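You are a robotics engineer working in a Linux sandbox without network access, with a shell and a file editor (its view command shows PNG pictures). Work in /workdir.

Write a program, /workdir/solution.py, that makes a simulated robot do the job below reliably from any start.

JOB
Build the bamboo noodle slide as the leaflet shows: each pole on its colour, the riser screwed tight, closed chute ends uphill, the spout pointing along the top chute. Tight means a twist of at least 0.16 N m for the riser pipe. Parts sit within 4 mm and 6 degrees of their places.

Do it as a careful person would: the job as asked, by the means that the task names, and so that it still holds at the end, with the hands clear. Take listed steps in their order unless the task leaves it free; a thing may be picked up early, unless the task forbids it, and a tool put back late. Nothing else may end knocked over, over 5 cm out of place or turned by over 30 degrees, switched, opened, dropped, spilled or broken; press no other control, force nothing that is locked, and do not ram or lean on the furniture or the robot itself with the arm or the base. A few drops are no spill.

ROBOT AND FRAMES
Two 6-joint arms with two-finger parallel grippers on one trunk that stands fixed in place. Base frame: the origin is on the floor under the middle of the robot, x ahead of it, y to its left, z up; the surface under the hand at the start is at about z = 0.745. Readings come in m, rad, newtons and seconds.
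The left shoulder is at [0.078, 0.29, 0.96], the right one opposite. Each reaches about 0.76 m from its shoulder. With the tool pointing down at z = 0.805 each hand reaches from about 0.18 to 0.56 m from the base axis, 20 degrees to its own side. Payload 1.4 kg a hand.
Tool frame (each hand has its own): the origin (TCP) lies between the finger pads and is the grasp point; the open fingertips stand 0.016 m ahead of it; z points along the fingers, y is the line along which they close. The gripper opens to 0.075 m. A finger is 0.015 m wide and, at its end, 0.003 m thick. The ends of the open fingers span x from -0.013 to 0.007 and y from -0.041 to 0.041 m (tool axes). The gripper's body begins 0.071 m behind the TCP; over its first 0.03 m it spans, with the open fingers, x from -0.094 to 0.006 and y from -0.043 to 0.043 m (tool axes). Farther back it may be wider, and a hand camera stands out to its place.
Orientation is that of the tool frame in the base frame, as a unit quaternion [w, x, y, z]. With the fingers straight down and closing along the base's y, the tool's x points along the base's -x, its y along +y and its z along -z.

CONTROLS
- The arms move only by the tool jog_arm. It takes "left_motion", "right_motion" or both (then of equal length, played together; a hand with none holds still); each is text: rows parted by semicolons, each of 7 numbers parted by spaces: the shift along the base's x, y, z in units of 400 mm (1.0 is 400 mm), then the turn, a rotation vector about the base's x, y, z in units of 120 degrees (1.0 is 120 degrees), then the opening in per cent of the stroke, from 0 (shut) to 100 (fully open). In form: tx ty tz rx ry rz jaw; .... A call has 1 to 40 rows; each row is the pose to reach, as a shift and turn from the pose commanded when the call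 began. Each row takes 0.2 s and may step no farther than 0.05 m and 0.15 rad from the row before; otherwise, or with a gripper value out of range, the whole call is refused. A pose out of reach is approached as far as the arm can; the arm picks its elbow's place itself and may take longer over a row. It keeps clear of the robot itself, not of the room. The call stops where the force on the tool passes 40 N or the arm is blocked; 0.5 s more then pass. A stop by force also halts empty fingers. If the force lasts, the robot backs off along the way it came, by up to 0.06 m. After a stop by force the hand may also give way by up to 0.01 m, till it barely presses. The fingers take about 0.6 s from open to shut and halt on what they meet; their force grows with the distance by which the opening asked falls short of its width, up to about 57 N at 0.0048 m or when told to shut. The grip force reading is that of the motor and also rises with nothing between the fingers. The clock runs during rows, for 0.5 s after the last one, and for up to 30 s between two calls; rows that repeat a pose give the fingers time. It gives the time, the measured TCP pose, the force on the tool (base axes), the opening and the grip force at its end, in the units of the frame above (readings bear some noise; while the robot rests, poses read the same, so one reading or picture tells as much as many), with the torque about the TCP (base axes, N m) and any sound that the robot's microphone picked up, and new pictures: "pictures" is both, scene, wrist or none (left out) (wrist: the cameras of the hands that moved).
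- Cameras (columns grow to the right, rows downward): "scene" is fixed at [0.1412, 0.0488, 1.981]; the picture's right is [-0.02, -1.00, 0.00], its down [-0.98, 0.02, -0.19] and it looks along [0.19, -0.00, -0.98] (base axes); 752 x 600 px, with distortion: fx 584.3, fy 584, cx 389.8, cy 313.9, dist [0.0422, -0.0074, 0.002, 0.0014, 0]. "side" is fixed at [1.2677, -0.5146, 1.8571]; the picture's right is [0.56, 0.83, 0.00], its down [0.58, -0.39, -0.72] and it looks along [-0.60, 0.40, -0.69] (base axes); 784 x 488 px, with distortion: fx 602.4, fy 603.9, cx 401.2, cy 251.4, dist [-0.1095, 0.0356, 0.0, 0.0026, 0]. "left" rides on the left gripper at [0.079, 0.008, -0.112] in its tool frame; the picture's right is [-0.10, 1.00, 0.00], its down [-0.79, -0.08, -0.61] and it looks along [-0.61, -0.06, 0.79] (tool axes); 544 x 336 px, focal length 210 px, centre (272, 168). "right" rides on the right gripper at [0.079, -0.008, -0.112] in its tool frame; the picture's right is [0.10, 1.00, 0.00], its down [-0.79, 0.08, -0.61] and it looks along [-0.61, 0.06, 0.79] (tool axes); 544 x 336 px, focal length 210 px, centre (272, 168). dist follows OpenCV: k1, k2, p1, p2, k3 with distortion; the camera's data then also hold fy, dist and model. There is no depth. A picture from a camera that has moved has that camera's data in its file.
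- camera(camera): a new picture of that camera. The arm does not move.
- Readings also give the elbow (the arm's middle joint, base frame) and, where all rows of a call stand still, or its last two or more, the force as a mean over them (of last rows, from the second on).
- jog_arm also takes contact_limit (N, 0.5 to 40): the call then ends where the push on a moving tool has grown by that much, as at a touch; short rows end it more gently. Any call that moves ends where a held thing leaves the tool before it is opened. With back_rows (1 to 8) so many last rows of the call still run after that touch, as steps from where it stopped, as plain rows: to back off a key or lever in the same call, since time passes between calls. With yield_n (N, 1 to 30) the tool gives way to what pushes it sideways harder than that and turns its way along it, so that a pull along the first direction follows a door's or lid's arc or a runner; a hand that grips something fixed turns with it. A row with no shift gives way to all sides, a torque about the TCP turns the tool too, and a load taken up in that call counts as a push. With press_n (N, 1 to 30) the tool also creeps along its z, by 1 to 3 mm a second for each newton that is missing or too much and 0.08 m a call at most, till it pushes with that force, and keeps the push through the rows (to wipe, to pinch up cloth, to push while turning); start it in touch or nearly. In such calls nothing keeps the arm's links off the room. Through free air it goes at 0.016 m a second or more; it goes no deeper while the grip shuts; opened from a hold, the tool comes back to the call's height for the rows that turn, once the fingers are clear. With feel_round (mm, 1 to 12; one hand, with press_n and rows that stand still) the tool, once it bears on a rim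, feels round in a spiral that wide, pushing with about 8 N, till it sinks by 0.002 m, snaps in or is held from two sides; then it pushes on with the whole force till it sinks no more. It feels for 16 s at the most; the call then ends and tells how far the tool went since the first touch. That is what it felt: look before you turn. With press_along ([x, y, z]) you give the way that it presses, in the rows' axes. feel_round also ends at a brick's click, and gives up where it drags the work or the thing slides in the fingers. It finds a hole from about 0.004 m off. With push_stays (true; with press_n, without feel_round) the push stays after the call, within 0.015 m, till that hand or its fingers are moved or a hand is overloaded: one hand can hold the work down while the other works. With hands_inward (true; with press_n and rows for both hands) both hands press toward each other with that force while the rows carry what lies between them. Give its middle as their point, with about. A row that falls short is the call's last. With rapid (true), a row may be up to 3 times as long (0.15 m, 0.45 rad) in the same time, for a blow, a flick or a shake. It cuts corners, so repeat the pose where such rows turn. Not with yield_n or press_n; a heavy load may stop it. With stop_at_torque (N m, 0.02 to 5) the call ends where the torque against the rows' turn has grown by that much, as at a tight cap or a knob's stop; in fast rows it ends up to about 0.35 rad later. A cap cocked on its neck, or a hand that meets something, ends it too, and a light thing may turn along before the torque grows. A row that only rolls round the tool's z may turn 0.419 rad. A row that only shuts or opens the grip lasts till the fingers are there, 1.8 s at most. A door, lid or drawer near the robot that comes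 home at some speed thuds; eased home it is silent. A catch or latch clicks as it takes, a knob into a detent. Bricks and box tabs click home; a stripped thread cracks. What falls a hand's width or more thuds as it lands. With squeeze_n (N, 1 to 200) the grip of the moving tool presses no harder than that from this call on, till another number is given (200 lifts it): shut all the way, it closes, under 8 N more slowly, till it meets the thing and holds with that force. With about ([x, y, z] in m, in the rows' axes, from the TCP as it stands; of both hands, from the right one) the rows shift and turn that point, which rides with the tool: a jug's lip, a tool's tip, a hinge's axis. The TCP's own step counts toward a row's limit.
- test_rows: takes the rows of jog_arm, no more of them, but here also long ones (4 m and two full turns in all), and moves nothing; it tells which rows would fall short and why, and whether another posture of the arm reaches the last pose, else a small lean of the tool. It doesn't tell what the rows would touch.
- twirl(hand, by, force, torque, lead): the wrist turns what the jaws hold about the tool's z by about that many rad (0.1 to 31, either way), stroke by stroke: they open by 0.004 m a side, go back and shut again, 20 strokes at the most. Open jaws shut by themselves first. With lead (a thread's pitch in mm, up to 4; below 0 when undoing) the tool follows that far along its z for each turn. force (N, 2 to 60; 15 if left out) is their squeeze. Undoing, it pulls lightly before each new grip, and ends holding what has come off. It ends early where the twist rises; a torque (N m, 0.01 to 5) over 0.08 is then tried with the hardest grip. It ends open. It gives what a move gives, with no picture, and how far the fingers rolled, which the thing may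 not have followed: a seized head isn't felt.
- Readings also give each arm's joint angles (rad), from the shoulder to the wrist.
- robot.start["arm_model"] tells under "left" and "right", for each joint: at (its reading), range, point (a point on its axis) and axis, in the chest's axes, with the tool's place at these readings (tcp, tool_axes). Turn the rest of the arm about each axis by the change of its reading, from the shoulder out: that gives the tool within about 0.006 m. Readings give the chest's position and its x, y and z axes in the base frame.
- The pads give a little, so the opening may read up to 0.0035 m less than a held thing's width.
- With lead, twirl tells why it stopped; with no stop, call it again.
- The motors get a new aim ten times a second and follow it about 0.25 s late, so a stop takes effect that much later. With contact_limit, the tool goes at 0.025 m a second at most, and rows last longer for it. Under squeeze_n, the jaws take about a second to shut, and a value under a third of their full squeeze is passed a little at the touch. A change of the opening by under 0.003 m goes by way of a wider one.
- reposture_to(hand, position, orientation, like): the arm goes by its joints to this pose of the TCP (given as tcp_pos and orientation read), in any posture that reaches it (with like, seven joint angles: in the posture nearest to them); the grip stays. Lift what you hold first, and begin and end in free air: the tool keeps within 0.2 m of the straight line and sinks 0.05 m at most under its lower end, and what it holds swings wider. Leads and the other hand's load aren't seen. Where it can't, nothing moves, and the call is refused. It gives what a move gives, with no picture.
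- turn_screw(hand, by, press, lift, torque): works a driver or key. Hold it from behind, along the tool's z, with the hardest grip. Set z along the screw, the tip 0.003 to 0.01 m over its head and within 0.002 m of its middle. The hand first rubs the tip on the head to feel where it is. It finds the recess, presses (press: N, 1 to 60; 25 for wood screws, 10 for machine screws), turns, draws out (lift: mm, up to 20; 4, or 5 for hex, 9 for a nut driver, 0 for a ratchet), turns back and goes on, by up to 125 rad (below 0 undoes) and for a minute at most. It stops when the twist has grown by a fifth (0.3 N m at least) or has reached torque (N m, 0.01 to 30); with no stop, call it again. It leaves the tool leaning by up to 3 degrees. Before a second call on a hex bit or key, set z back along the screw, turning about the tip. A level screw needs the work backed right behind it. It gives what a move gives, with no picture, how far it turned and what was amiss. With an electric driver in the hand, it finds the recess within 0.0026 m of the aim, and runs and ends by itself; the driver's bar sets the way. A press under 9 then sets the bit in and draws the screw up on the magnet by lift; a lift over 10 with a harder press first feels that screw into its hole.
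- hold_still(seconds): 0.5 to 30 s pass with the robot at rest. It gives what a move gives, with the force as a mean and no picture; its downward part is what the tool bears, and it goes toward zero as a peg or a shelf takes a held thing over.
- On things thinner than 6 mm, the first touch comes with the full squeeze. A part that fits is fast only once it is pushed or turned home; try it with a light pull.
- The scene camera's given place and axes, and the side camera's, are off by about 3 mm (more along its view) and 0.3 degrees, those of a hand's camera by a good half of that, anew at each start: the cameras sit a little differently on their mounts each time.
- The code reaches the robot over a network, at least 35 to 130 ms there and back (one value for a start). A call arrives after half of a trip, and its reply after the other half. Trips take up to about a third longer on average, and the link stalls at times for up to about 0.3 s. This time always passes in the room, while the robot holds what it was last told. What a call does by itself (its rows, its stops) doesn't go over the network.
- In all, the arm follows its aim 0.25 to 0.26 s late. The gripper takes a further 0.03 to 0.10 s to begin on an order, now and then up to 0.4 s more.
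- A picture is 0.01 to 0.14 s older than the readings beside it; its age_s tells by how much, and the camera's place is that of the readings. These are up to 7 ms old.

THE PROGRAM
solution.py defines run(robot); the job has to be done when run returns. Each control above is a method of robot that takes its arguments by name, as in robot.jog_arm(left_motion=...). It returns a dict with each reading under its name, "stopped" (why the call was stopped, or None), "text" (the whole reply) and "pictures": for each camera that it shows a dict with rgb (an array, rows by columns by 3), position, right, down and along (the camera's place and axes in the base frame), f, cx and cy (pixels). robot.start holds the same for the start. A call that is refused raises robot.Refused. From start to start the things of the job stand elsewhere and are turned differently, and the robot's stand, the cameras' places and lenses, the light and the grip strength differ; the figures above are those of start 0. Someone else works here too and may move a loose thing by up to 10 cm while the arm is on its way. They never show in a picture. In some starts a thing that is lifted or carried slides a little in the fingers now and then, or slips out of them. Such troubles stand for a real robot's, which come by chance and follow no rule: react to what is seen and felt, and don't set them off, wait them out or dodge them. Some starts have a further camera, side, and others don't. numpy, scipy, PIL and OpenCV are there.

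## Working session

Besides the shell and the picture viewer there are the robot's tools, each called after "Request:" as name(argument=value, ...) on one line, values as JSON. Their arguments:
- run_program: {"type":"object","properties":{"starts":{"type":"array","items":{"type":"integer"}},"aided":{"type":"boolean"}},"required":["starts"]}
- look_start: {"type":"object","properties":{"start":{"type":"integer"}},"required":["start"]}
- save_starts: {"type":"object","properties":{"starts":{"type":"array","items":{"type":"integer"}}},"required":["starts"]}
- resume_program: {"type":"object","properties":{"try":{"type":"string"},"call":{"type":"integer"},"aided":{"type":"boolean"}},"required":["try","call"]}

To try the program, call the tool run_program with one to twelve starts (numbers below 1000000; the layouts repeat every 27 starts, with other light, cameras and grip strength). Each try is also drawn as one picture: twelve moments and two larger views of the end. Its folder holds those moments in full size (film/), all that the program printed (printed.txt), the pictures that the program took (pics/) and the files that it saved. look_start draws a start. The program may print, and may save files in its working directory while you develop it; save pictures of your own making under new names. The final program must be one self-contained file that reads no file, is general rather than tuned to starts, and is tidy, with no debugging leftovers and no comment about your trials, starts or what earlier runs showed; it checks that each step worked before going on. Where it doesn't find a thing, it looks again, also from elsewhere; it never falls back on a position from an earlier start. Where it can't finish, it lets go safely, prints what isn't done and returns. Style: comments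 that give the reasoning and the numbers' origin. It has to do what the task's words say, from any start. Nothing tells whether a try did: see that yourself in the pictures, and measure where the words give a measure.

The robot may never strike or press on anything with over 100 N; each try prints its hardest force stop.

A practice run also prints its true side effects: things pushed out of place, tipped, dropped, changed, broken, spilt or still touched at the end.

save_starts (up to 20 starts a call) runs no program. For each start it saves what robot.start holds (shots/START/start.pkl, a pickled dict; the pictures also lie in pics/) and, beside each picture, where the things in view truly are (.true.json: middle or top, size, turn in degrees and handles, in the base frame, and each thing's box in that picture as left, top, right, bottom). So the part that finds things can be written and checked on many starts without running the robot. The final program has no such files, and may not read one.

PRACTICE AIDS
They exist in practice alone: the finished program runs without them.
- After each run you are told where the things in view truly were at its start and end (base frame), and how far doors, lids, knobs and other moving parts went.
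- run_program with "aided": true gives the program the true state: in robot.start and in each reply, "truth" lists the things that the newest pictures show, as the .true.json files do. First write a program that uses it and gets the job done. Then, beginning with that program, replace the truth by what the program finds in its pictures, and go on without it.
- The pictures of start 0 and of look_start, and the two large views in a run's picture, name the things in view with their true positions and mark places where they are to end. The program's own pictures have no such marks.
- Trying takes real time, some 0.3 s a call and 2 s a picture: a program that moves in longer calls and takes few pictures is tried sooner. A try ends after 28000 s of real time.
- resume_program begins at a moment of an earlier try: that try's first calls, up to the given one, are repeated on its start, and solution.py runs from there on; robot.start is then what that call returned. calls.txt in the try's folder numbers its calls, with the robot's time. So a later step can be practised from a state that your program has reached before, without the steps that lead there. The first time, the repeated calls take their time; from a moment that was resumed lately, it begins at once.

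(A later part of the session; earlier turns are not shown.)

```bash
cd /workdir && cat m/30_belief.py m/40_sight.py
```

```text
# ------------------------------------------------------------------------------------------ belief

class Belief:
    """The joint covariance of all small errors; each node keeps its own best values."""

    def __init__(self):
        self.P = np.zeros((0, 0))
        self.nodes = []

    def enrol(self, node, covariance):
        n, k = len(self.P), len(covariance)
        self.P = np.pad(self.P, (0, k))
        self.P[n:, n:] = covariance
        self.nodes.append(node)
        return slice(n, n + k)

    def correct(self, step):
        for node in self.nodes:
            node.correct(step[node.index])

    def tell(self, A, miss, covariance):
        """Takes in that A times the state is larger by "miss" than believed."""
        gain = np.linalg.solve(A @ self.P @ A.T + covariance, A @ self.P).T
        self.correct(gain @ miss)
        self.P -= gain @ A @ self.P
        self.P = (self.P + self.P.T) / 2


class Body:
    """A thing or a camera, with its pose T in its parent's frame (None: the base frame)."""

    def __init__(self, belief, name, kind=None):
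        self.belief, self.name, self.kind = belief, name, kind
        self.index = belief.enrol(self, np.zeros((6, 6)))
        self.parent, self.T = None, None       # T is None as long as the thing is not found
        self.support = 0.0                     # share of its outline that the last look confirmed

    def put(self, parent, T, covariance):
        """Starts afresh from this pose in the base frame; the covariance is in the body's frame."""
        self.parent, self.T = parent, T if parent is None else inv(parent.pose()) @ T
        P = self.belief.P
        P[self.index, :] = P[:, self.index] = 0
        P[self.index, self.index] = covariance

    def loosen(self, covariance):
        self.belief.P[self.index, self.index] += covariance

    def correct(self, step):
        if self.T is not None and step.any():
            self.T = self.T @ twist(step)

    def pose(self):
        return self.T if self.parent is None else self.parent.pose() @ self.T

    def jacobian(self):
        """How the state moves the body, as a twist about the base frame's origin."""
        J = np.zeros((6, len(self.belief.P))) if self.parent is None else self.parent.jacobian()
        J[:, self.index] += adjoint(self.pose())
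        return J

    def own(self, covariance, frame):
        """A covariance about the given frame, expressed in the body's own."""
        A = adjoint(inv(self.pose()) @ frame)
        return A @ covariance @ A.T

    def lying(self, slide, swing):
        """Covariance of a thing that rests on a level surface."""
        middle = shift(*apply(self.pose(), self.kind.shape.middle))
        return self.own(spread(slide, slide, 0.0003, 0.004, 0.004, swing), middle)


# --------------------------------------------------------------------------------------------- arm

# The chain of robot.start["arm_model"]: each joint's axis and its place on the link before.
AXES = (2, 1, 1, 1, 0, 2)
LINKS = [shift(), shift(0.02), shift(z=0.264), shift(-0.06, 0, 0.245), shift(z=0.074), shift()]
TOOL = shift(0.044, 0, 0.1663)
LOWEST = np.array([-2.58, -1.5359, 0.0349, -1.5359, -1.5359, -2.0595])
HIGHEST = np.array([2.58, 2.0595, 3.0543, 1.5359, 1.5359, 2.0595])

# A finger is a slim pyramid with its flat front at x = 0.007: z, x of its back edge, thickness.
FINGER = np.array([(-0.066, -0.09, 0.024), (-0.056, -0.065, 0.025), (-0.04, -0.043, 0.0187),
                   (-0.022, -0.031, 0.0109), (-0.004, -0.02, 0.0052), (0.008, -0.0107, 0.0036),
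                   (0.0141, -0.0045, 0.0021)])

# The rest of the arm as rods (link, from, to, radius); link 6 is the tool.
RODS = [(2, (0, -0.015, 0), (0, 0.015, 0), 0.05), (2, (-0.06, 0, 0.02), (-0.06, 0, 0.24), 0.04),
        (3, (0, 0, 0), (0, 0, 0.04), 0.044), (3, (-0.07, 0, 0.074), (0, 0, 0.074), 0.038),
        (6, (-0.044, 0, -0.16), (-0.044, 0, -0.1), 0.034), (6, (-0.01, 0, -0.115), (0.07, 0, -0.118), 0.009),
        (6, (0.083, 0, -0.118), (0.088, 0, -0.122), 0.02)]
UPPER_ARM = (1, (0, 0, -0.06), (0, 0, 0.264), 0.048)


def finger_shape(side):
    rings = [[(0.007, 0, z), (0.007, side * t, z), (back, side * 0.002, z), (back, 0, z)][::side]
             for z, back, t in FINGER]
    return Shape(loft(rings, ["robot"] * len(FINGER), ["robot"] * 2))


def finger_balls():
    """Balls of the finger on the +y side when the jaws are shut."""
    balls = []
    for z in (0.0135, 0.007, 0.0, -0.009, -0.019, -0.031, -0.044, -0.058):
        back, thick = (np.interp(z, FINGER[:, 0], FINGER[:, k]) for k in (1, 2))
        for share in (0.0, 1.0) if z > 0.005 else (0.0, 0.5, 1.0):
            r = max(thick * (1 - 0.6 * share) / 2, 0.0022)
            balls.append(((0.007 - r) * (1 - share) + (back + r) * share, r, z, r))
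    return np.array(balls)


FINGER_SHAPES = {side: finger_shape(side) for side in (1, -1)}
FINGER_BALLS = finger_balls()
PALM_BALLS = np.array([(x, y, -0.081, 0.016) for x in np.linspace(-0.08, -0.008, 4) for y in (-0.034, -0.012, 0.012, 0.034)])
PALM_SHAPE = Shape(box((-0.09, -0.043, -0.1), (0.011, 0.043, -0.066), "robot"))
ROD_SHAPES = [(link, Shape(moved(along(a, b), rod(r, -math.dist(a, b) / 2 - r, math.dist(a, b) / 2 + r, "robot", 8))))
              for link, a, b, r in RODS + [UPPER_ARM]]


def hand_balls(opening):
    """The hand in the tool frame; the fingers come first."""
    finger = FINGER_BALLS + [0, opening / 2, 0, 0]
    return np.vstack([finger, finger * [1, -1, 1, 1], PALM_BALLS] + [beads(*r[1:]) for r in RODS if r[0] == 6])


def weight_torques(q):
    """Rough torque of the arm's own weight on each joint; it bends the arm a little."""
    a2, a3, a4 = np.moveaxis(np.cumsum(q[..., 1:4], -1), -1, 0)
    t4 = np.sin(a4) * (0.92 + 0.47 * np.cos(q[..., 4]))
    t3 = t4 + 4.4 * np.sin(a3) - 1.25 * np.cos(a3)
    return np.stack([0 * t3, t3 + 7.4 * np.sin(a2), t3, t4, 0.47 * np.sin(q[..., 4]) * np.cos(a4), 0 * t3], -1)


class Arm:
    """One arm: the readings q, and how the true joints differ from them."""

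    OFFSET, FLEX, PLAY, SLOP, BASE = (slice(k, k + 6) for k in range(0, 30, 6))
    SLOP_SIGMA = np.array([0.0016, 0.001, 0.001, 0.002, 0.002, 0.002])

    def __init__(self, belief, name):
        self.belief, self.name = belief, name
        self.side = 1 if name == "left" else -1
        self.shoulder = shift(0.06, 0.3 * self.side, 0.96)
        # The hand is said to be off by 2 to 6 degrees, most of which sits in the light wrist joints.
        self.errors = np.zeros(30)
        self.errors[self.FLEX] = 0, 0.0006, 0.0005, 0.008, 0.01, 0
        self.errors[self.PLAY] = -0.0007, 0, 0, 0, -0.0011, -0.0017
        self.index = belief.enrol(self, spread(
            (0.012, 0.012, 0.015, 0.04, 0.04, 0.04), (0, 0.0003, 0.0003, 0.004, 0.005, 0),
            (0.001, 0, 0, 0.0007, 0.001, 0.001), self.SLOP_SIGMA, [0.005] * 3, [0.007] * 3))
        self.q, self.lean = None, np.zeros(6)   # lean: the side of its play that each joint lies on
        self.width, self.force, self.moment = STROKE, np.zeros(3), np.zeros(3)
        self.aimed, self.opening, self.load = None, STROKE, None     # aimed: the readings last asked for

    def chain(self, q):
        frames, T = [], self.shoulder
        for j, (axis, link) in enumerate(zip(AXES, LINKS)):
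            T = T @ link @ turn(axis, q[..., j])
            frames.append(T)
        return np.stack(frames + [T @ TOOL], -3)

    def as_read(self, q):
        return self.chain(q)[..., 6, :, :]

    def base(self):
        return self.shoulder @ twist(self.errors[self.BASE]) @ inv(self.shoulder)

    def bend(self, q):
        e = self.errors
        return e[self.OFFSET] + e[self.FLEX] * weight_torques(q) + e[self.PLAY] * self.lean + e[self.SLOP]

    def links(self, q):
        return self.base() @ self.chain(q + self.bend(q))

    def pose(self):
        return self.links(self.q)[6]

    def solve(self, T, margin=0.04):
        """Readings that truly bring the tool to T, and whether they keep off the joints' stops."""
        T = inv(self.base() @ self.shoulder) @ T @ inv(TOOL)
        w = T[..., :3, 3]
        q1 = np.arctan2(w[..., 1], w[..., 0])
        M = turn(2, -q1) @ T
        pitch = wrap(np.arctan2(M[..., 0, 2], M[..., 2, 2]) - PI / 2) + PI / 2
        r, z = M[..., 0, 3] - 0.02 - 0.074 * np.sin(pitch), w[..., 2] - 0.074 * np.cos(pitch)
        upper, fore, crank = 0.264, math.hypot(0.06, 0.245), math.atan2(0.06, 0.245)
        cosine = (r * r + z * z - upper ** 2 - fore ** 2) / (2 * upper * fore)
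        elbow = np.arccos(np.clip(cosine, -1, 1))
        q2 = np.arctan2(r, z) - np.arctan2(fore * np.sin(elbow), upper + fore * np.cos(elbow))
        q = np.stack([q1, q2, elbow + crank, pitch - q2 - elbow - crank,
                      -np.arcsin(np.clip(M[..., 1, 2], -1, 1)), np.arctan2(M[..., 1, 0], M[..., 1, 1])], -1)
        q = q - self.bend(q - self.bend(q))
        return q, (q[..., 2] > crank + 0.15 + 3 * margin) & (elbow > 0) & (self.slack(q) > margin)

    @staticmethod
    def slack(q):
        return np.minimum(q - LOWEST, HIGHEST - q).min(-1)

    def screws(self, frames):
        """Twist about the base frame's origin that each joint causes."""
        axes = np.array([frames[j][:3, axis] for j, axis in enumerate(AXES)])
        return np.c_[np.cross(frames[:6, :3, 3], axes), axes].T

    def jacobian(self):
        S = self.screws(self.links(self.q))
        J = np.zeros((6, len(self.belief.P)))
        J[:, self.index] = np.hstack([S, S * weight_torques(self.q), S * self.lean, S, adjoint(self.shoulder)])
        return J

    def correct(self, step):
        self.errors += step

    def read(self, reply):
        j, s = reply[self.name + "_joint angles"], -self.side
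        q = np.array([s * j[0], j[1], j[3], j[4], s * (j[5] - PI / 2), s * j[6]])
        # Angles come rounded to 1 mrad, the tool's place to 0.1 mm: the latter sharpens the former.
        frames = self.chain(q)
        J = (adjoint(shift(*-frames[6][:3, 3])) @ self.screws(frames))[:3]
        q += J.T @ np.linalg.solve(J @ J.T + 0.01 * np.eye(3), reply[self.name + "_tcp_pos"] - frames[6][:3, 3])
        if self.q is None:
            self.aimed = q
        elif np.abs(q - self.q).max() > 0.0015:
            # What the model leaves out changes as the joints travel, so it is forgotten bit by bit.
            self.lean = np.clip(self.lean + (q - self.q) / 0.01, -1, 1)
            keep = np.exp(-np.abs(q - self.q) / 0.3 - np.abs(q - self.q).max() / 0.6 - 0.02)
            k, P = np.arange(self.index.start, self.index.stop)[self.SLOP], self.belief.P
            self.errors[self.SLOP] *= keep
            P[k, :] *= keep[:, None]
            P[:, k] *= keep
            P[k, k] += (1 - keep ** 2) * self.SLOP_SIGMA ** 2
        self.q, self.width = q, reply[self.name + "_gripper_width"]
        self.force = np.array(reply.get(self.name + "_mean force", reply[self.name + "_wrist_force"]))
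        self.moment = np.array(reply[self.name + "_moment"])

    def fingers(self):
        return [(FINGER_SHAPES[s], self.pose() @ shift(y=s * self.width / 2)) for s in (1, -1)]

    def hull(self, with_camera):
        frames = self.links(self.q)
        shapes = ROD_SHAPES if with_camera else ROD_SHAPES[:-3] + ROD_SHAPES[-1:]
        return [(PALM_SHAPE, frames[6])] + [(shape, frames[link]) for link, shape in shapes]


# ------------------------------------------------------------------------------------------- sight

COLOUR_TABLE = np.array([c or (0, 0, 99, 99, -99, 99) for c in COLOURS.values()], np.float32)


def likeness(tint, paint):
    """How well colours fit materials, from 0 to 1; dark pixels are noisier and get more room."""
    c = COLOUR_TABLE[paint]
    grain = 0.0006 * np.exp(-2 * tint[..., 2])
    off = np.maximum(np.maximum(c[..., 4] - tint[..., 2], tint[..., 2] - c[..., 5]), 0) / 0.15
    d2 = ((tint[..., 0] - c[..., 0]) ** 2 / (c[..., 2] ** 2 + grain)
          + (tint[..., 1] - c[..., 1]) ** 2 / (c[..., 3] ** 2 + 2 * grain) + off ** 2)
    return 1 / (1 + (d2 / 4) ** 2)


def sample(image, uv):
    flat = uv.reshape(-1, 2).astype(np.float32)
    rows = np.pad(flat, ((0, 1024 - len(flat) % 1024), (0, 0))).reshape(-1, 1024, 2)
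    values = cv2.remap(image, rows, None, cv2.INTER_LINEAR, borderMode=cv2.BORDER_REPLICATE)
    return values.reshape((-1,) + image.shape[2:])[:len(flat)].reshape(uv.shape[:-1] + image.shape[2:])


def given_pose(picture):
    axes = np.array([picture["right"], picture["down"], picture["along"]], float).T
    return pose(Rotation.from_matrix(axes).as_matrix(), picture["position"])


class View:
    """One picture, freed of lens distortion."""

    def __init__(self, picture, camera):
        self.camera, self.T = camera, camera.pose()
        self.f = np.array([picture["f"], picture.get("fy", picture["f"])], float)
        self.c = np.array([picture["cx"], picture["cy"]], float) - 0.5
        self.rgb = np.asarray(picture["rgb"], np.float32)[:, :, :3].copy()
        self.size = np.array(self.rgb.shape[1::-1])
        if np.any(picture.get("dist")):
            K = np.array([[self.f[0], 0, self.c[0]], [0, self.f[1], self.c[1]], [0, 0, 1]])
            maps = cv2.initUndistortRectifyMap(K, np.array(picture["dist"], float), None, K,
                                               self.rgb.shape[1::-1], cv2.CV_32FC1)
            self.rgb = cv2.remap(self.rgb, *maps, cv2.INTER_CUBIC).clip(0, 255)
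        self.robot = []                        # the robot's own shapes as they stood
        self.seen = {}                         # for each thing: edge points confirmed, and expected

    def pixels(self, P):
        return P[..., :2] / np.maximum(P[..., 2:], 1e-3) * self.f + self.c

    def shows(self, P, border=3):
        uv = self.pixels(P)
        return (P[..., 2] > 0.02) & (uv > border).all(-1) & (uv < self.size - 1 - border).all(-1)

    def tint(self, rgb):
        L = np.log(rgb + 4) - self.camera.grey
        return np.stack([L[..., 0] - L[..., 1], L[..., 1] - L[..., 2], L[..., 1]], -1)


class Rays:
    """Tells what lies behind a pixel, given shapes and their poses in the base frame."""

    def __init__(self, view, things):
        self.view, back = view, inv(view.T)
        triangles, paint, owner = [], [], []
        for i, (shape, T) in enumerate(things):
            T = back @ T
            facing = shape.normals @ inv(T)[:3, 3] > shape.levels
            triangles.append(apply(T, shape.points)[shape.faces[facing]])
            paint.append(shape.paint[facing])
            owner.append(np.full(facing.sum(), i))
        t = np.vstack(triangles)
        uv = t[..., :2] / np.maximum(t[..., 2:], 1e-4) * view.f + view.c
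        lo, hi = uv.min(1), uv.max(1)
        k = (t[..., 2].max(1) > 0.02) & (hi > 0).all(1) & (lo < view.size - 1).all(1)
        t, self.paint, self.owner = t[k], np.concatenate(paint)[k], np.concatenate(owner)[k]
        self.lo, self.hi = lo[k].astype(np.float32), hi[k].astype(np.float32)
        self.walls = np.cross(t[:, [1, 2, 0]], t[:, [2, 0, 1]])
        self.volume = (t[:, 0] * self.walls[:, 0]).sum(1)

    def nearest(self, uv, i, j):
        """Depth, material and owner at the pixels, trying pixel i with triangle j."""
        depth, paint, owner = np.full(len(uv), 9.0), np.full(len(uv), ANY), np.full(len(uv), -1)
        ray = np.c_[(uv - self.view.c) / self.view.f, np.ones(len(uv))]
        w = np.einsum("nab,nb->na", self.walls[j], ray[i])
        inside = (w.max(1) <= 0) & (w.sum(1) < 0)
        z = self.volume[j[inside]] / w[inside].sum(1)
        order = np.argsort(-z)
        i, j = i[inside][order], j[inside][order]
        depth[i], paint[i], owner[i] = z[order], self.paint[j], self.owner[j]
        return depth, paint, owner

    def at(self, uv):
        k = np.flatnonzero((self.hi >= uv.min(0)).all(1) & (self.lo <= uv.max(0)).all(1))
        u, v = uv.astype(np.float32).T[:, :, None]
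        i, j = np.nonzero((u >= self.lo[k, 0]) & (u <= self.hi[k, 0]) & (v >= self.lo[k, 1]) & (v <= self.hi[k, 1]))
        return self.nearest(uv, i, k[j])

    def image(self, step):
        """The same for every step-th pixel of the whole picture."""
        w, h = (self.view.size + step - 1) // step
        lo = np.ceil(self.lo / step).clip(0, [w, h]).astype(int)
        span = np.maximum(np.floor(self.hi / step).clip(-1, [w - 1, h - 1]).astype(int) - lo + 1, 0)
        count = span.prod(1)
        j = np.repeat(np.arange(len(lo)), count)
        row, column = np.divmod(np.arange(len(j)) - (np.cumsum(count) - count)[j], span[j, 0])
        v, u = grid(np.arange(h), np.arange(w))
        found = self.nearest(np.c_[u, v] * float(step), (lo[j, 1] + row) * w + lo[j, 0] + column, j)
        return [a.reshape(h, w) for a in found]


class Trace:
    """The visible edges of one shape in one view, and the picture's edges that may be theirs.

    Its seven unknowns are the shape's twist in the camera's frame and a swelling of its outline,
    which bloom and blur cause and which must not pass for a change of distance."""

    SPACING = 3.0

    def __init__(self, rays, me, shape, T):
        self.view = view = rays.view
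        T = inv(view.T) @ T
        facing = (shape.normals @ inv(T)[:3, 3] > shape.levels)[shape.sides]
        ends = apply(T, shape.points)[shape.edges[(facing[:, 0] != facing[:, 1]) | (facing[:, 0] & shape.sharp)]]
        a, b = ends[:, 0], ends[:, 1]
        steps = norm(np.cross(a, b)) / np.maximum((a[:, 2] + b[:, 2]) / 2, 0.04) ** 2 * view.f[0] / self.SPACING
        steps = np.minimum(steps, 150) * (np.maximum(a[:, 2], b[:, 2]) > 0.02)
        total = np.cumsum(steps)
        marks = np.arange(0.5, steps.sum())
        k = np.searchsorted(total, marks)
        P = b[k] + (a[k] - b[k]) * ((total[k] - marks) / steps[k])[:, None]
        inside = view.shows(P)
        P, k = P[inside], k[inside]
        self.count = len(P)
        if not self.count:
            return
        uv = view.pixels(P)
        n = unit(view.pixels(P + 1e-4 * unit(b[k] - a[k])) - uv)[:, ::-1] * [-1, 1]
        beside = uv + n * np.array([-0.15, 0.15, -1.6, 1.6])[:, None, None]
        depth, paint, owner = (x.reshape(4, -1) for x in rays.at(beside.reshape(-1, 2)))
        mine = owner == me
        masked = (paint == ROBOT) & ~mine & (depth < P[:, 2] + 0.01)
        ok = (depth[:2].min(0) > P[:, 2] - 0.0015) & mine[:2].any(0) & ~masked.any(0)
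        P, self.uv, self.n, self.paint, mine = P[ok], uv[ok], n[ok], paint[2:, ok], mine[:, ok]
        self.count = len(P)
        if not self.count:
            return
        # A crease between faces of one colour may be lit alike on both sides: its lack proves nothing.
        self.telling = self.paint[0] != self.paint[1]
        g = np.c_[self.n * view.f / P[:, 2:], -(self.n * view.f * P[:, :2]).sum(1) / P[:, 2] ** 2]
        self.J = np.c_[g, np.cross(P, g), mine[0] * 1.0 - mine[1]]
        # Noise of half a pixel, and the models are good to about half a millimetre.
        self.weight = np.where(self.telling, 1, 0.4) / (0.5 ** 2 + (0.0005 * view.f[0] / P[:, 2]) ** 2)
        # What all edges of a thing share does not average out.
        middle = P.mean(0)
        A = adjoint(shift(*middle))
        self.floor = np.diag([0.0] * 6 + [0.25 ** 2])
        self.floor[:6, :6] = A @ spread([0.0002 + 0.12 * middle[2] / view.f[0]] * 3, [0.0015] * 3) @ A.T

    def scan(self, reach):
        """Finds the three best edges across each point that have the right colours on both sides."""
        self.reach = reach
        t = np.arange(-2 * math.ceil(reach) - 5, 2 * math.ceil(reach) + 6) / 2
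        line = self.uv[:, None] + self.n[:, None] * t[:, None]
        aside = self.n[:, None, ::-1] * [1, -1]
        colour = sum(sample(self.view.rgb, line + aside * s) for s in (-1, 0, 1)) / 3
        slope = norm(colour[:, 5:-3] - colour[:, 3:-5])
        before, here, after = slope[:, :-2], slope[:, 1:-1], slope[:, 2:]
        tint = self.view.tint(colour)
        fit = ((0.08 + 0.92 * likeness(tint[:, 1:-9], self.paint[0][:, None]))
               * (0.08 + 0.92 * likeness(tint[:, 9:-1], self.paint[1][:, None])))
        sharp = np.clip((here / (colour[:, 5:-5].mean(2) + 25) - 0.03) / 0.13, 0, 1)
        score = sharp * fit * ((here >= before) & (here > after))
        best = np.argsort(-score * np.exp(-(t[5:-5] / reach) ** 2 / 2), 1)[:, :3]
        offset = t[5:-5] + 0.25 * (before - after) / np.minimum(before - 2 * here + after, -1e-6)
        self.score = np.take_along_axis(score, best, 1)
        self.offset = np.take_along_axis(offset, best, 1).clip(-99, 99)

    def equations(self, y, blur):
        pull = self.score / (1 + ((self.offset - (self.J @ y)[:, None]) / blur) ** 2) ** 2
        target = (pull * self.offset).sum(1) / (pull.sum(1) + 1e-9)
        weighted = self.J.T * (pull.max(1) * self.weight / max(1, blur))
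        return weighted @ self.J, weighted @ target

    def confirmed(self, y):
        """How many points that ought to show as edges do, and how many there are."""
        close = np.exp(-((self.offset - (self.J @ y)[:, None]) / 1.3) ** 2)
        return (np.minimum(2.5 * self.score, 1) * close).max(1)[self.telling].sum(), self.telling.sum()


def align(traces, jacobians, P, taken, reach):
    """One round of fitting: from the prior covariance P and the step taken so far to the whole step.

    Returns that step, the loss of covariance, and each trace's own seven unknowns."""
    A = np.vstack([np.pad(J, ((0, 1), (0, 0))) for J in jacobians])
    blocks = [slice(k, k + 7) for k in range(0, len(A), 7)]
    S = A @ P @ A.T
    for trace, b in zip(traces, blocks):
        S[b, b] += trace.floor
        doubt = np.sqrt(((trace.J @ S[b, b]) * trace.J).sum(1).mean())
        trace.scan(np.clip(2.5 * doubt + 1, 2, reach))
    before, y, H, g = A @ taken, np.zeros(len(A)), np.zeros_like(S), np.zeros(len(A))
    for share in (0.6, 0.45, 0.33, 0.24, 0.17, 0.12, 0.1):
        for trace, b in zip(traces, blocks):
            H[b, b], g[b] = trace.equations(y[b], max(share * trace.reach, 0.9))
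        M = np.eye(len(A)) + H @ S
        k = np.linalg.solve(M, g + H @ before)
        y = S @ k - before
    AP = A @ P
    return AP.T @ k, AP.T @ np.linalg.solve(M, H) @ AP, [y[b] for b in blocks]
```

```bash
cd /workdir && cat m/50_world.py m/60_plan.py m/65_find.py
```

```text
# ------------------------------------------------------------------------------------------- world

BENCH_SHAPE = Shape(box((0.15, -0.7, 0.7), (0.85, 1.0, TABLE_Z), "bench"))
SHELF = (-0.2, -0.42, TABLE_Z), (0.16, 0.42, 0.895)      # the arms stand on it
SHELF_SHAPE = Shape(box(*SHELF, "robot"))


class World:
    """The robot and the things around it, as far as they are known."""

    def __init__(self, start):
        self.belief = belief = Belief()
        self.arms = [Arm(belief, "left"), Arm(belief, "right")]
        self.read(start)
        self.cameras = {}
        for name, picture in start["pictures"].items():
            camera = self.cameras[name] = Body(belief, name)
            camera.grey, camera.greys, camera.looks = None, [], 0
            arm = {a.name: a for a in self.arms}.get(name)
            if arm:
                mount = inv(arm.as_read(arm.q)) @ given_pose(picture)
                camera.put(arm, arm.pose() @ mount, spread([0.002] * 3, [0.003] * 3))
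                arm.camera = camera
            else:
                camera.put(None, given_pose(picture), spread(0.003, 0.003, 0.005, [0.004] * 3))
        self.board, self.rack, self.leaflet, self.riser, self.tub, self.strainer, self.spout = (
            Body(belief, name, kind()) for name, kind in (
                ("board", board_kind), ("rack", rack_kind), ("leaflet", leaflet_kind), ("riser", riser_kind),
                ("tub", tub_kind), ("strainer", strainer_kind), ("spout", spout_kind)))
        self.poles = {c: Body(belief, c + " pole", pole_kind(c)) for c in PEGS}
        self.chutes = {s: Body(belief, s + " chute", chute_kind(s)) for s in CHUTE_LONG}
        self.forks = [Body(belief, "fork", fork_kind()) for _ in PEGS]
        self.things = [self.board, self.rack, self.leaflet, self.riser, self.tub, self.strainer, self.spout,
                       *self.poles.values(), *self.chutes.values(), *self.forks]

    def read(self, reply):
        for arm in self.arms:
            arm.read(reply)

    def other(self, arm):
        return self.arms[arm is self.arms[0]]

    def known(self, but=()):
        return [b for b in self.things if b.T is not None and b not in but]

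    def robot_shapes(self, camera):
        fingers = [f for arm in self.arms for f in arm.fingers()]
        return fingers + [s for arm in self.arms for s in arm.hull(arm is not camera.parent)]

    def rays(self, view, first):
        return Rays(view, first + view.robot + [(BENCH_SHAPE, np.eye(4)), (SHELF_SHAPE, np.eye(4))])

    def scenery(self, but=()):
        return [(b.kind.shape, b.pose()) for b in self.known(but)]

    def balance(self, view):
        """Learns the camera's colour for the bench: the commonest near-grey where it should be."""
        bare = self.rays(view, self.scenery()).image(6)[1] == BENCH
        L = np.log(cv2.blur(view.rgb, (3, 3))[::6, ::6][bare] + 4)
        chroma, middle = -np.diff(L), np.zeros(2)
        for width in (0.22, 0.12, 0.07):
            near = (norm(chroma - middle) < width) & (L[:, 1] > 3.6) & (L[:, 1] < 5.2)
            if near.sum() < 30:
                break
            middle = np.median(chroma[near], 0)
        else:
            level = np.percentile(L[near, 1], 60)
            view.camera.greys.append((near.sum(), level + middle[0], level, level - middle[1]))
        greys = np.array(view.camera.greys or [(1, 4.4, 4.4, 4.4)])
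        view.camera.grey = np.average(greys[:, 1:], 0, greys[:, 0]).astype(np.float32)

    def view(self, name, picture):
        view = View(picture, self.cameras[name])
        view.robot = self.robot_shapes(view.camera)
        if len(view.camera.greys) < 8:
            self.balance(view)
        return view

    def observe(self, view):
        """Corrects the whole belief by a picture of the present moment."""
        camera, belief, bodies = view.camera, self.belief, self.known()
        taken = np.zeros(len(belief.P))
        camera.looks += 1
        reach, doubted = 30, set()
        for last in (False, False, False, True):
            view.T, view.robot = camera.pose(), self.robot_shapes(camera)
            shapes = self.scenery()
            rays = self.rays(view, shapes)
            nodes = list(enumerate(bodies))
            if camera.parent and camera.looks <= 4:
                # Its own fingers show how a hand's camera sits on its mount.
                first = len(bodies) + 2 * self.arms.index(camera.parent)
                nodes += [(first, camera.parent), (first + 1, camera.parent)]
            pairs = [(node, Trace(rays, i, *(shapes + view.robot)[i])) for i, node in nodes if node not in doubted]
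            pairs = [(node, trace) for node, trace in pairs if trace.count >= 8]
            if not pairs:
                return view
            back, moves = adjoint(inv(view.T)), camera.jacobian()
            step, loss, ys = align([t for _, t in pairs], [back @ (node.jacobian() - moves) for node, _ in pairs],
                                   belief.P, taken, reach)
            belief.correct(step - taken)
            taken = step
            widest = max(trace.reach for _, trace in pairs)
            reach = max(2, widest / 3)
            for (node, trace), y in zip(pairs, ys):
                hits, count = trace.confirmed(y)
                view.seen[node] = hits, count
            failed = {node for node, _ in pairs if node in bodies and view.seen[node][0] < 0.3 * view.seen[node][1]}
            if widest < 4:
                if not failed:
                    break
                doubted |= failed
        belief.P -= loss
        belief.P = (belief.P + belief.P.T) / 2
        view.T, view.traces = camera.pose(), pairs
        return view


# ---------------------------------------------------------------------------------------- planning

FURNITURE = [block((-1, -2, 0.6), (2, 2, TABLE_Z)), block(*SHELF), drum(0.045, 0.8, 2.0, -0.01),
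             drum(0.06, 0.8, 1.0, 0.06, 0.3), drum(0.06, 0.8, 1.0, 0.06, -0.3),
             # Other people's work stands beyond these lines.
             block((0.15, 0.78, 0.6), (2, 2, 1.05)), block((0.15, -2, 0.6), (2, -0.7, 1.05))]
FAR = 0.04                                    # larger gaps are not told apart
JOINT_REACH = np.array([0.5, 0.5, 0.45, 0.3, 0.22, 0.14])     # rough lever of each joint


def gaps(solids, points, radii):
    """Gap between each ball and the nearest solid; points is (..., balls, 3)."""
    P, r = points.reshape(-1, 3), np.broadcast_to(radii, points.shape[:-1]).ravel()
    gap = np.full(len(P), FAR)
    if not len(P):
        return gap.reshape(points.shape[:-1])
    lo, hi = (P - r[:, None] - FAR).T.copy(), (P + r[:, None] + FAR).T.copy()
    least, most = lo.min(1), hi.max(1)
    for T, half, corner, pad in solids:
        extent = np.abs(T[:3, :3]) @ half + pad
        a, b = T[:3, 3] - extent, T[:3, 3] + extent
        if (a > most).any() or (b < least).any():
            continue
        k = np.flatnonzero((lo[2] < b[2]) & (lo[1] < b[1]) & (hi[1] > a[1]) & (lo[0] < b[0]) & (hi[0] > a[0]))
        d = np.abs((P[k] - T[:3, 3]) @ T[:3, :3]) - half + [corner, corner, 0]
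        flat = np.hypot(*np.maximum(d[:, :2], 0).T) + np.minimum(d[:, :2].max(1), 0) - corner
        full = np.hypot(np.maximum(flat, 0), np.maximum(d[:, 2], 0)) + np.minimum(np.maximum(flat, d[:, 2]), 0)
        gap[k] = np.minimum(gap[k], full - pad - r[k])
    return gap.reshape(points.shape[:-1])


def placed(solids, T):
    return [s._replace(T=T @ s.T) for s in solids]


def capsule(a, b, r):
    return Solid(along(a, b), np.array([0, 0, math.dist(a, b) / 2]), 0.0, r)


def arm_solids(arm, q, opening):
    frames = arm.links(q)
    solids = [s for link, a, b, r in RODS + [UPPER_ARM] for s in placed([capsule(a, b, r)], frames[link])]
    hand = [block((-0.094, -0.048, -0.098), (0.007, 0.048, -0.066))]
    for (z0, back, thick), (z1, _, _) in zip(FINGER, FINGER[1:]):
        hand += [block((back, y, z0), (0.007, y + thick, z1)) for y in (opening / 2, -opening / 2 - thick)]
    return solids + placed(hand, frames[6])


ARM_BALLS = [(link, beads(a, b, r)) for link, a, b, r in RODS if link < 6]
FINGER_COUNT = 2 * len(FINGER_BALLS)


class Room:
    """What one arm has to keep off."""

    def __init__(self, world, arm, but=(), extra=(), alone=False):
        self.arm, other = arm, world.other(arm)
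        bodies = [b for b in world.known(but) if b.parent is not arm and not (alone and b.parent is other)]
        self.solids = FURNITURE + [s for b in bodies for s in placed(b.kind.solids, b.pose())] + list(extra)
        if world.leaflet.T is None:
            self.solids.append(block((0.55, -1, 0.6), (2, 1, 1.03)))
        if not alone:
            self.solids += arm_solids(other, other.q, other.width)

    def gap(self, q, opening, load=None):
        """Least gap at each posture. The load is given as balls in the tool frame.

        The fingertips are placed more exactly than the rest, which therefore counts as fatter."""
        frames = self.arm.links(q)
        balls = hand_balls(0.0)
        balls[FINGER_COUNT:, 3] += 0.003
        part = np.zeros(len(balls))
        part[:FINGER_COUNT] = np.sign(balls[:FINGER_COUNT, 1]) / 2
        if load is not None:
            balls, part = np.vstack([balls, load]), np.r_[part, np.zeros(len(load))]
        tool = frames[..., 6, :, :]
        points = apply(tool, balls[:, :3]) + tool[..., None, :3, 1] * (np.asarray(opening)[..., None] * part)[..., None]
        upper = apply(inv(frames[..., 1, :, :]), points)
        upper[..., 2] -= upper[..., 2].clip(0, 0.264)
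        own = (norm(upper) - balls[:, 3] - UPPER_ARM[3]).min(-1)
        points = np.concatenate([points] + [apply(frames[..., k, :, :], b[:, :3]) for k, b in ARM_BALLS], -2)
        radii = np.concatenate([balls[:, 3]] + [b[:, 3] + 0.005 for _, b in ARM_BALLS])
        return np.minimum(gaps(self.solids, points, radii).min(-1), own)


def load_balls(arm):
    if arm.load is None:
        return None
    balls = arm.load.kind.balls
    return np.c_[apply(arm.load.T, balls[:, :3]), balls[:, 3]]


def span(a, b):
    return norm((b - a) * JOINT_REACH)


def route(room, start, goal, opening, load=None):
    """Postures between which the arm can move straight by its joints, or None.

    The straight way is tried first, then the shortest way through postures strewn around it."""
    arm, ends = room.arm, np.array([start, goal])
    at_ends = room.gap(ends, opening, load)

    def clear(q):
        # 18 mm are kept for the arm's lag, and less only next to an end that has less.
        wanted = np.minimum(0.018, (at_ends - 0.002 + 0.08 * span(q[:, None], ends)).min(1))
        return room.gap(q, opening, load) > wanted

    def joined(a, b):
        return clear(np.linspace(a, b, int(span(a, b) / 0.012) + 2)).all()

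    if joined(start, goal):
        return ends
    rng = np.random.default_rng(0)
    for count in (500, 2500):
        share = rng.uniform(-0.6, 1.6, (count, 1)).clip(0, 1)
        q = start + share * (goal - start)
        size = rng.uniform(0.02, 0.2 if count < 1000 else 0.3, (count, 1))
        away = size * (unit(rng.normal(size=(count, 3))) + 0.6 * UP)
        lifted, ok = arm.solve(shift(*away.T) @ arm.links(q)[:, 6])
        bent = q + rng.normal(size=(count, 6)) * size * [2, 2, 2, 3, 2, 2] - size * [0, 2, 0, 0, 0, 0]
        nodes = np.vstack([lifted[ok], bent[arm.slack(bent) > 0.05]])
        nodes = rng.permutation(nodes[nodes[:, 2] > 0.55])
        nodes = np.vstack([ends, nodes[clear(nodes)][:count // 4]])
        length = span(nodes[:, None], nodes)
        cost, tried = length + length ** 2 + 0.01, set()
        for _ in range(count // 3):
            before = dijkstra(cost, indices=0, return_predecessors=True)[1]
            if before[1] < 0:
                break
            way = [1]
            while way[-1]:
                way.append(before[way[-1]])
            for i, j in zip(way, way[1:]):
                if (i, j) not in tried and not joined(nodes[i], nodes[j]):
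                    cost[i, j] = cost[j, i] = 0
                    break
                tried.add((i, j))
            else:
                return nodes[way[::-1]]
    return None


def strain(arm, q):
    """Cost of a posture near a joint's stop or with the elbow nearly straight."""
    return np.maximum(0.3 - arm.slack(q), 0) * 3 + np.maximum(0.9 - q[..., 2], 0) * 2


def crowding(gap):
    return np.where(gap > 0.002, 0.004 / np.maximum(gap, 0.002) - 0.1, np.inf)


def nearest_rest(kind, T):
    return min(kind.rests, key=lambda rest: angle_between(rest[2, :3], T[2, :3]))


RISE, BACK_OFF = 0.04, 0.055


class Holds:
    """What each grip on a part costs one arm while the part is at the pose T.

    Taking and putting down are the same path, run both ways: the open hand comes in or leaves
    along its own z or upright, and the closed hand lifts or lowers the part upright."""

    def __init__(self, world, arm, part, T, extra=(), supported=True):
        kind = part.kind
        self.arm, self.grips = arm, kind.grips
        room = Room(world, arm, [part], extra, alone=True)
        self.tool = T @ kind.copies[:, None] @ np.array([g.T for g in kind.grips])
        width, opening, cost = (np.broadcast_to([g[k] for g in kind.grips], self.tool.shape[:2]) for k in (1, 2, 3))
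        self.q, ok = arm.solve(self.tool, 0.07)
        self.cost, self.way_in = np.full(ok.shape, np.inf), np.zeros(ok.shape + (3,))
        own = placed(kind.solids, T)
        balls = hand_balls(0.0)[FINGER_COUNT:]
        ok[ok] = gaps(own, apply(self.tool[ok], balls[:, :3]), balls[:, 3]).min(-1) > 0.004
        gap = room.gap(self.q[ok], opening[ok])
        ok[ok] = gap > 0.002
        gap, tool = gap[gap > 0.002], self.tool[ok]

        def sweep(way, jaws, shares):
            q, fine = arm.solve(shift(*np.moveaxis(way * np.array(shares)[:, None, None], -1, 0)) @ tool)
            return np.where(fine.all(0), room.gap(q, jaws).min(0), -1), q[-1]

        ways = np.array([-BACK_OFF * tool[:, :3, 2], np.tile(BACK_OFF * UP, (len(tool), 1))])
        free = np.array([sweep(way, opening[ok], (0.25, 0.5, 0.75, 1))[0] for way in ways])
        # Upright, the fingers only get clear of the part if they hold it near its top.
        top = apply(T, kind.shape.points)[:, 2].max()
        free[1, (tool[:, 2, 3] < top - 0.035) | (np.abs(tool[:, 2, 1]) > 0.1)] = -1
        self.way_in[ok] = ways[(free[1] > free[0] + 0.002) * 1, np.arange(len(tool))]
        gap, worst = np.minimum(gap, free.max(0)), strain(arm, self.q[ok])
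        if supported:
            lifted, q = sweep(ways[1] * RISE / BACK_OFF, width[ok], (0.5, 1))
            gap, worst = np.minimum(gap, lifted), np.maximum(worst, strain(arm, q))
        self.cost[ok] = cost[ok] / 2 + crowding(gap) + worst
        self.best = self.cost.min(0)


# ----------------------------------------------------------------------------------------- finding

BENCH_AREA = (0.16, -0.68), (0.82, 0.76)


class Clue:
    """What a picture shows that the known things do not explain."""

    def __init__(self, world, view, but):
        self.view, self.step = view, 2
        self.scenery = world.scenery(but)
        self.depth, paint, _ = (a.astype(np.float32) for a in world.rays(view, self.scenery).image(self.step))
        self.tint = view.tint(view.rgb[::self.step, ::self.step])
        known = paint > ROBOT
        self.explained = np.maximum(likeness(self.tint, paint.astype(int)) * known, 0.25).astype(np.float32)
        self.gains = {}

    def gain(self, paint):
        if paint not in self.gains:
            self.gains[paint] = cv2.GaussianBlur(likeness(self.tint, paint) - self.explained, (3, 3), 0.6)
        return self.gains[paint]

    def cover(self, shape, poses, count):
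        """For each pose: how much better the picture is explained with the shape there, and how much
        of it is in sight. Both count as 1 for a shape that is fully seen and large enough."""
        points, normals, paint, area = shape.scatter(count)
        T = inv(self.view.T) @ poses
        P = apply(T, points)
        facing = -((normals @ np.swapaxes(T[:, :3, :3], 1, 2)) * P).sum(-1)
        pixels = np.maximum(facing, 0) * area * self.view.f[0] ** 2 / np.maximum(P[..., 2], 0.05) ** 3
        uv = self.view.pixels(P) / self.step
        weight = pixels / (pixels.sum(1, keepdims=True) + 200)
        weight *= self.view.shows(P) & (sample(self.depth, np.round(uv)) > P[..., 2] - 0.012)
        gain = np.zeros(weight.shape)
        for m in set(paint):
            gain[:, paint == m] = sample(self.gain(m), uv[:, paint == m])
        return (weight * gain).sum(1), weight.sum(1)


def fit(world, shape, clues, T, covariance):
    """Moves a shape onto the edges of the pictures: its pose and the counts of Trace.confirmed."""
    taken, reach, counts = np.zeros(6), 12, np.zeros(2)
    for _ in range(3):
        at = T @ twist(taken)
        traces = [Trace(world.rays(c.view, [(shape, at)] + c.scenery), 0, shape, at) for c in clues]
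        traces = [t for t in traces if t.count >= 8]
        if not traces:
            break
        for trace in traces:
            trace.floor[3:6, 3:6] += np.eye(3) * (0.5 / trace.view.f[0]) ** 2
        taken, _, ys = align(traces, [adjoint(inv(t.view.T) @ at) for t in traces], covariance, taken, reach)
        reach, counts = max(2, reach / 2.5), np.sum([t.confirmed(y) for t, y in zip(traces, ys)], 0)
    return T @ twist(taken), counts


def level_under(world, xy, but):
    """Height of the surface that a thing at these places would rest on."""
    z = np.full(len(xy), TABLE_Z)
    for body in (world.board, world.rack):
        if body.T is not None and body not in but:
            plate = body.kind.solids[0]
            local = apply(inv(body.pose() @ plate.T), np.c_[xy, z])
            z[(np.abs(local[:, :2]) < plate.half[:2]).all(1)] = TABLE_Z + 2 * plate.half[2]
    return z


Find = namedtuple("Find", "T merit cover edges")


def search(world, body, views, rests=None, area=BENCH_AREA, kind=None):
    """The pose within the area that explains the pictures best, or None if none is convincing.

    Colours pick a few places out of a grid of all places and turns; edges then decide."""
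    kind = kind or body.kind
    shape, clues = kind.shape, [Clue(world, view, [body]) for view in views]
    others = [s for b in world.known([body]) for s in placed(b.kind.solids, b.pose())]
    step = np.clip(shape.radius / 5, 0.007, 0.018)
    places = np.c_[tuple(grid(*(np.arange(a, b, step) for a, b in zip(*area))))]
    paints = [m for m in set(shape.paint) if shape.areas[shape.paint == m].sum() > 0.2 * shape.areas.sum()]
    guesses = []
    for rest in rests or kind.rests[:1]:
        middle = apply(rest, shape.middle)
        period = 2 * PI if abs(rest[2, 2]) < 0.5 else kind.period
        swing = min(1.3 * step / shape.radius, 0.3) if period else 0.0

        def poses(x):
            return (shift(x[:, 0], x[:, 1], level_under(world, x[:, :2], [body])) @ turn(2, x[:, 2])
                    @ shift(-middle[0], -middle[1]) @ rest)

        def score(x, count):
            return np.concatenate([sum(c.cover(shape, poses(part), count)[0] for c in clues)
                                   for part in np.array_split(x, len(x) // 3000 + 1)])

        # Only places where some picture has the right colour are worth turning the shape at.
        spots, hint = np.c_[places, level_under(world, places, [body]) + middle[2]], np.zeros(len(places))
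        for clue in clues:
            P = apply(inv(clue.view.T), spots)
            best = cv2.dilate(np.max([clue.gain(m) for m in paints], 0), np.ones((3, 3)))
            hint += sample(best, clue.view.pixels(P) / clue.step) * clue.view.shows(P)
        k = np.argsort(-hint)[:1500]
        i, yaw = grid(k[hint[k] > 0.1], np.arange(0, period - 1e-6, swing) if period else [0.0])
        if not len(i):
            continue
        x = np.c_[places[i], yaw]
        x = x[np.argsort(-score(x, 60))[:400]]
        x = x[unlike(x, 2 * step, 2 * swing)[:16]]
        for size in (0.6, 0.3):
            moves = np.unique(np.c_[tuple(grid(*[(-1, 0, 1)] * 3))] * [step, step, swing] * size, axis=0)
            tried = x[:, None] + moves
            scores = score(tried.reshape(-1, 3), 160).reshape(len(x), -1)
            x = tried[np.arange(len(x)), scores.argmax(1)]
        for k in np.argsort(-scores.max(1))[unlike(x[np.argsort(-scores.max(1))], 2 * step, 2 * swing)]:
            T = poses(x[k:k + 1])[0]
            if kind.balls is None or gaps(others, apply(T, kind.balls[:, :3]), kind.balls[:, 3]).min() > -0.014:
                guesses.append((scores[k].max(), T, swing))
    guesses.sort(key=lambda guess: -guess[0])
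    finds = []
    for value, T, swing in guesses[:6]:
        if value > max(0.5 * guesses[0][0], 0.03):
            A = adjoint(inv(T) @ shift(*apply(T, shape.middle)))
            finds.append(judge(world, shape, clues, T, A @ spread(step / 2, step / 2, 0.0005, 0.005, 0.005, swing / 2) @ A.T))
    finds = [f for f in finds if f.cover > 0.08 and f.edges > 0.45]
    return max(finds, key=lambda f: f.merit, default=None)


def judge(world, shape, clues, T, covariance):
    T, (hits, count) = fit(world, shape, clues, T, covariance)
    gain, sight = np.sum([c.cover(shape, T[None], 300) for c in clues], 0)[:, 0]
    edges = hits / (count + 6)
    return Find(T, max(gain, 0) ** 0.5 * edges ** 2, gain / (sight + 0.15), edges)


def unlike(x, distance, angle):
    """Indices of the rows (x, y, turn) that are not close to an earlier one."""
    close = (norm(x[:, None, :2] - x[:, :2]) < distance) & (np.abs(wrap(x[:, None, 2] - x[:, 2])) <= angle)
    return np.flatnonzero(~np.tril(close, -1).any(1))


def find_all(world, views):
    """Looks for all that is not yet known, large things first, since they explain most."""
    def take(body, **how):
        found = search(world, body, views, **how) if body.T is None else None
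        if found:
            body.put(None, found.T, np.zeros((6, 6)))
            body.loosen(body.lying(0.005, 0.02 + 0.001 / body.kind.shape.radius))
            body.found = found
        return found

    take(world.board)
    if world.board.T is None:
        return
    x, y = world.board.T[:2, 3]
    take(world.leaflet, area=((x + 0.15, y - 0.35), (x + 0.55, y + 0.35)))
    pipes = {**world.poles, "riser": world.riser}
    slots = {pipes[name]: shift(*at, RACK_THICK) for name, at in RACK_SLOTS.items()}
    full = world.rack.kind.pieces + [moved(T, piece) for pipe, T in slots.items() for piece in pipe.kind.pieces]
    if world.rack.T is None and take(world.rack, kind=Kind(full, [])):
        for pipe, T in slots.items():
            pipe.put(world.rack, world.rack.pose() @ T, spread(0.0007, 0.0007, 0.0003, 0.008, 0.008, 0))
    for body in [world.tub, world.strainer] + [world.chutes[s] for s in ("long", "medium", "short")] + [world.spout]:
        take(body)
    for fork in world.forks:
        if fork.T is None and not take(fork):
            break
```

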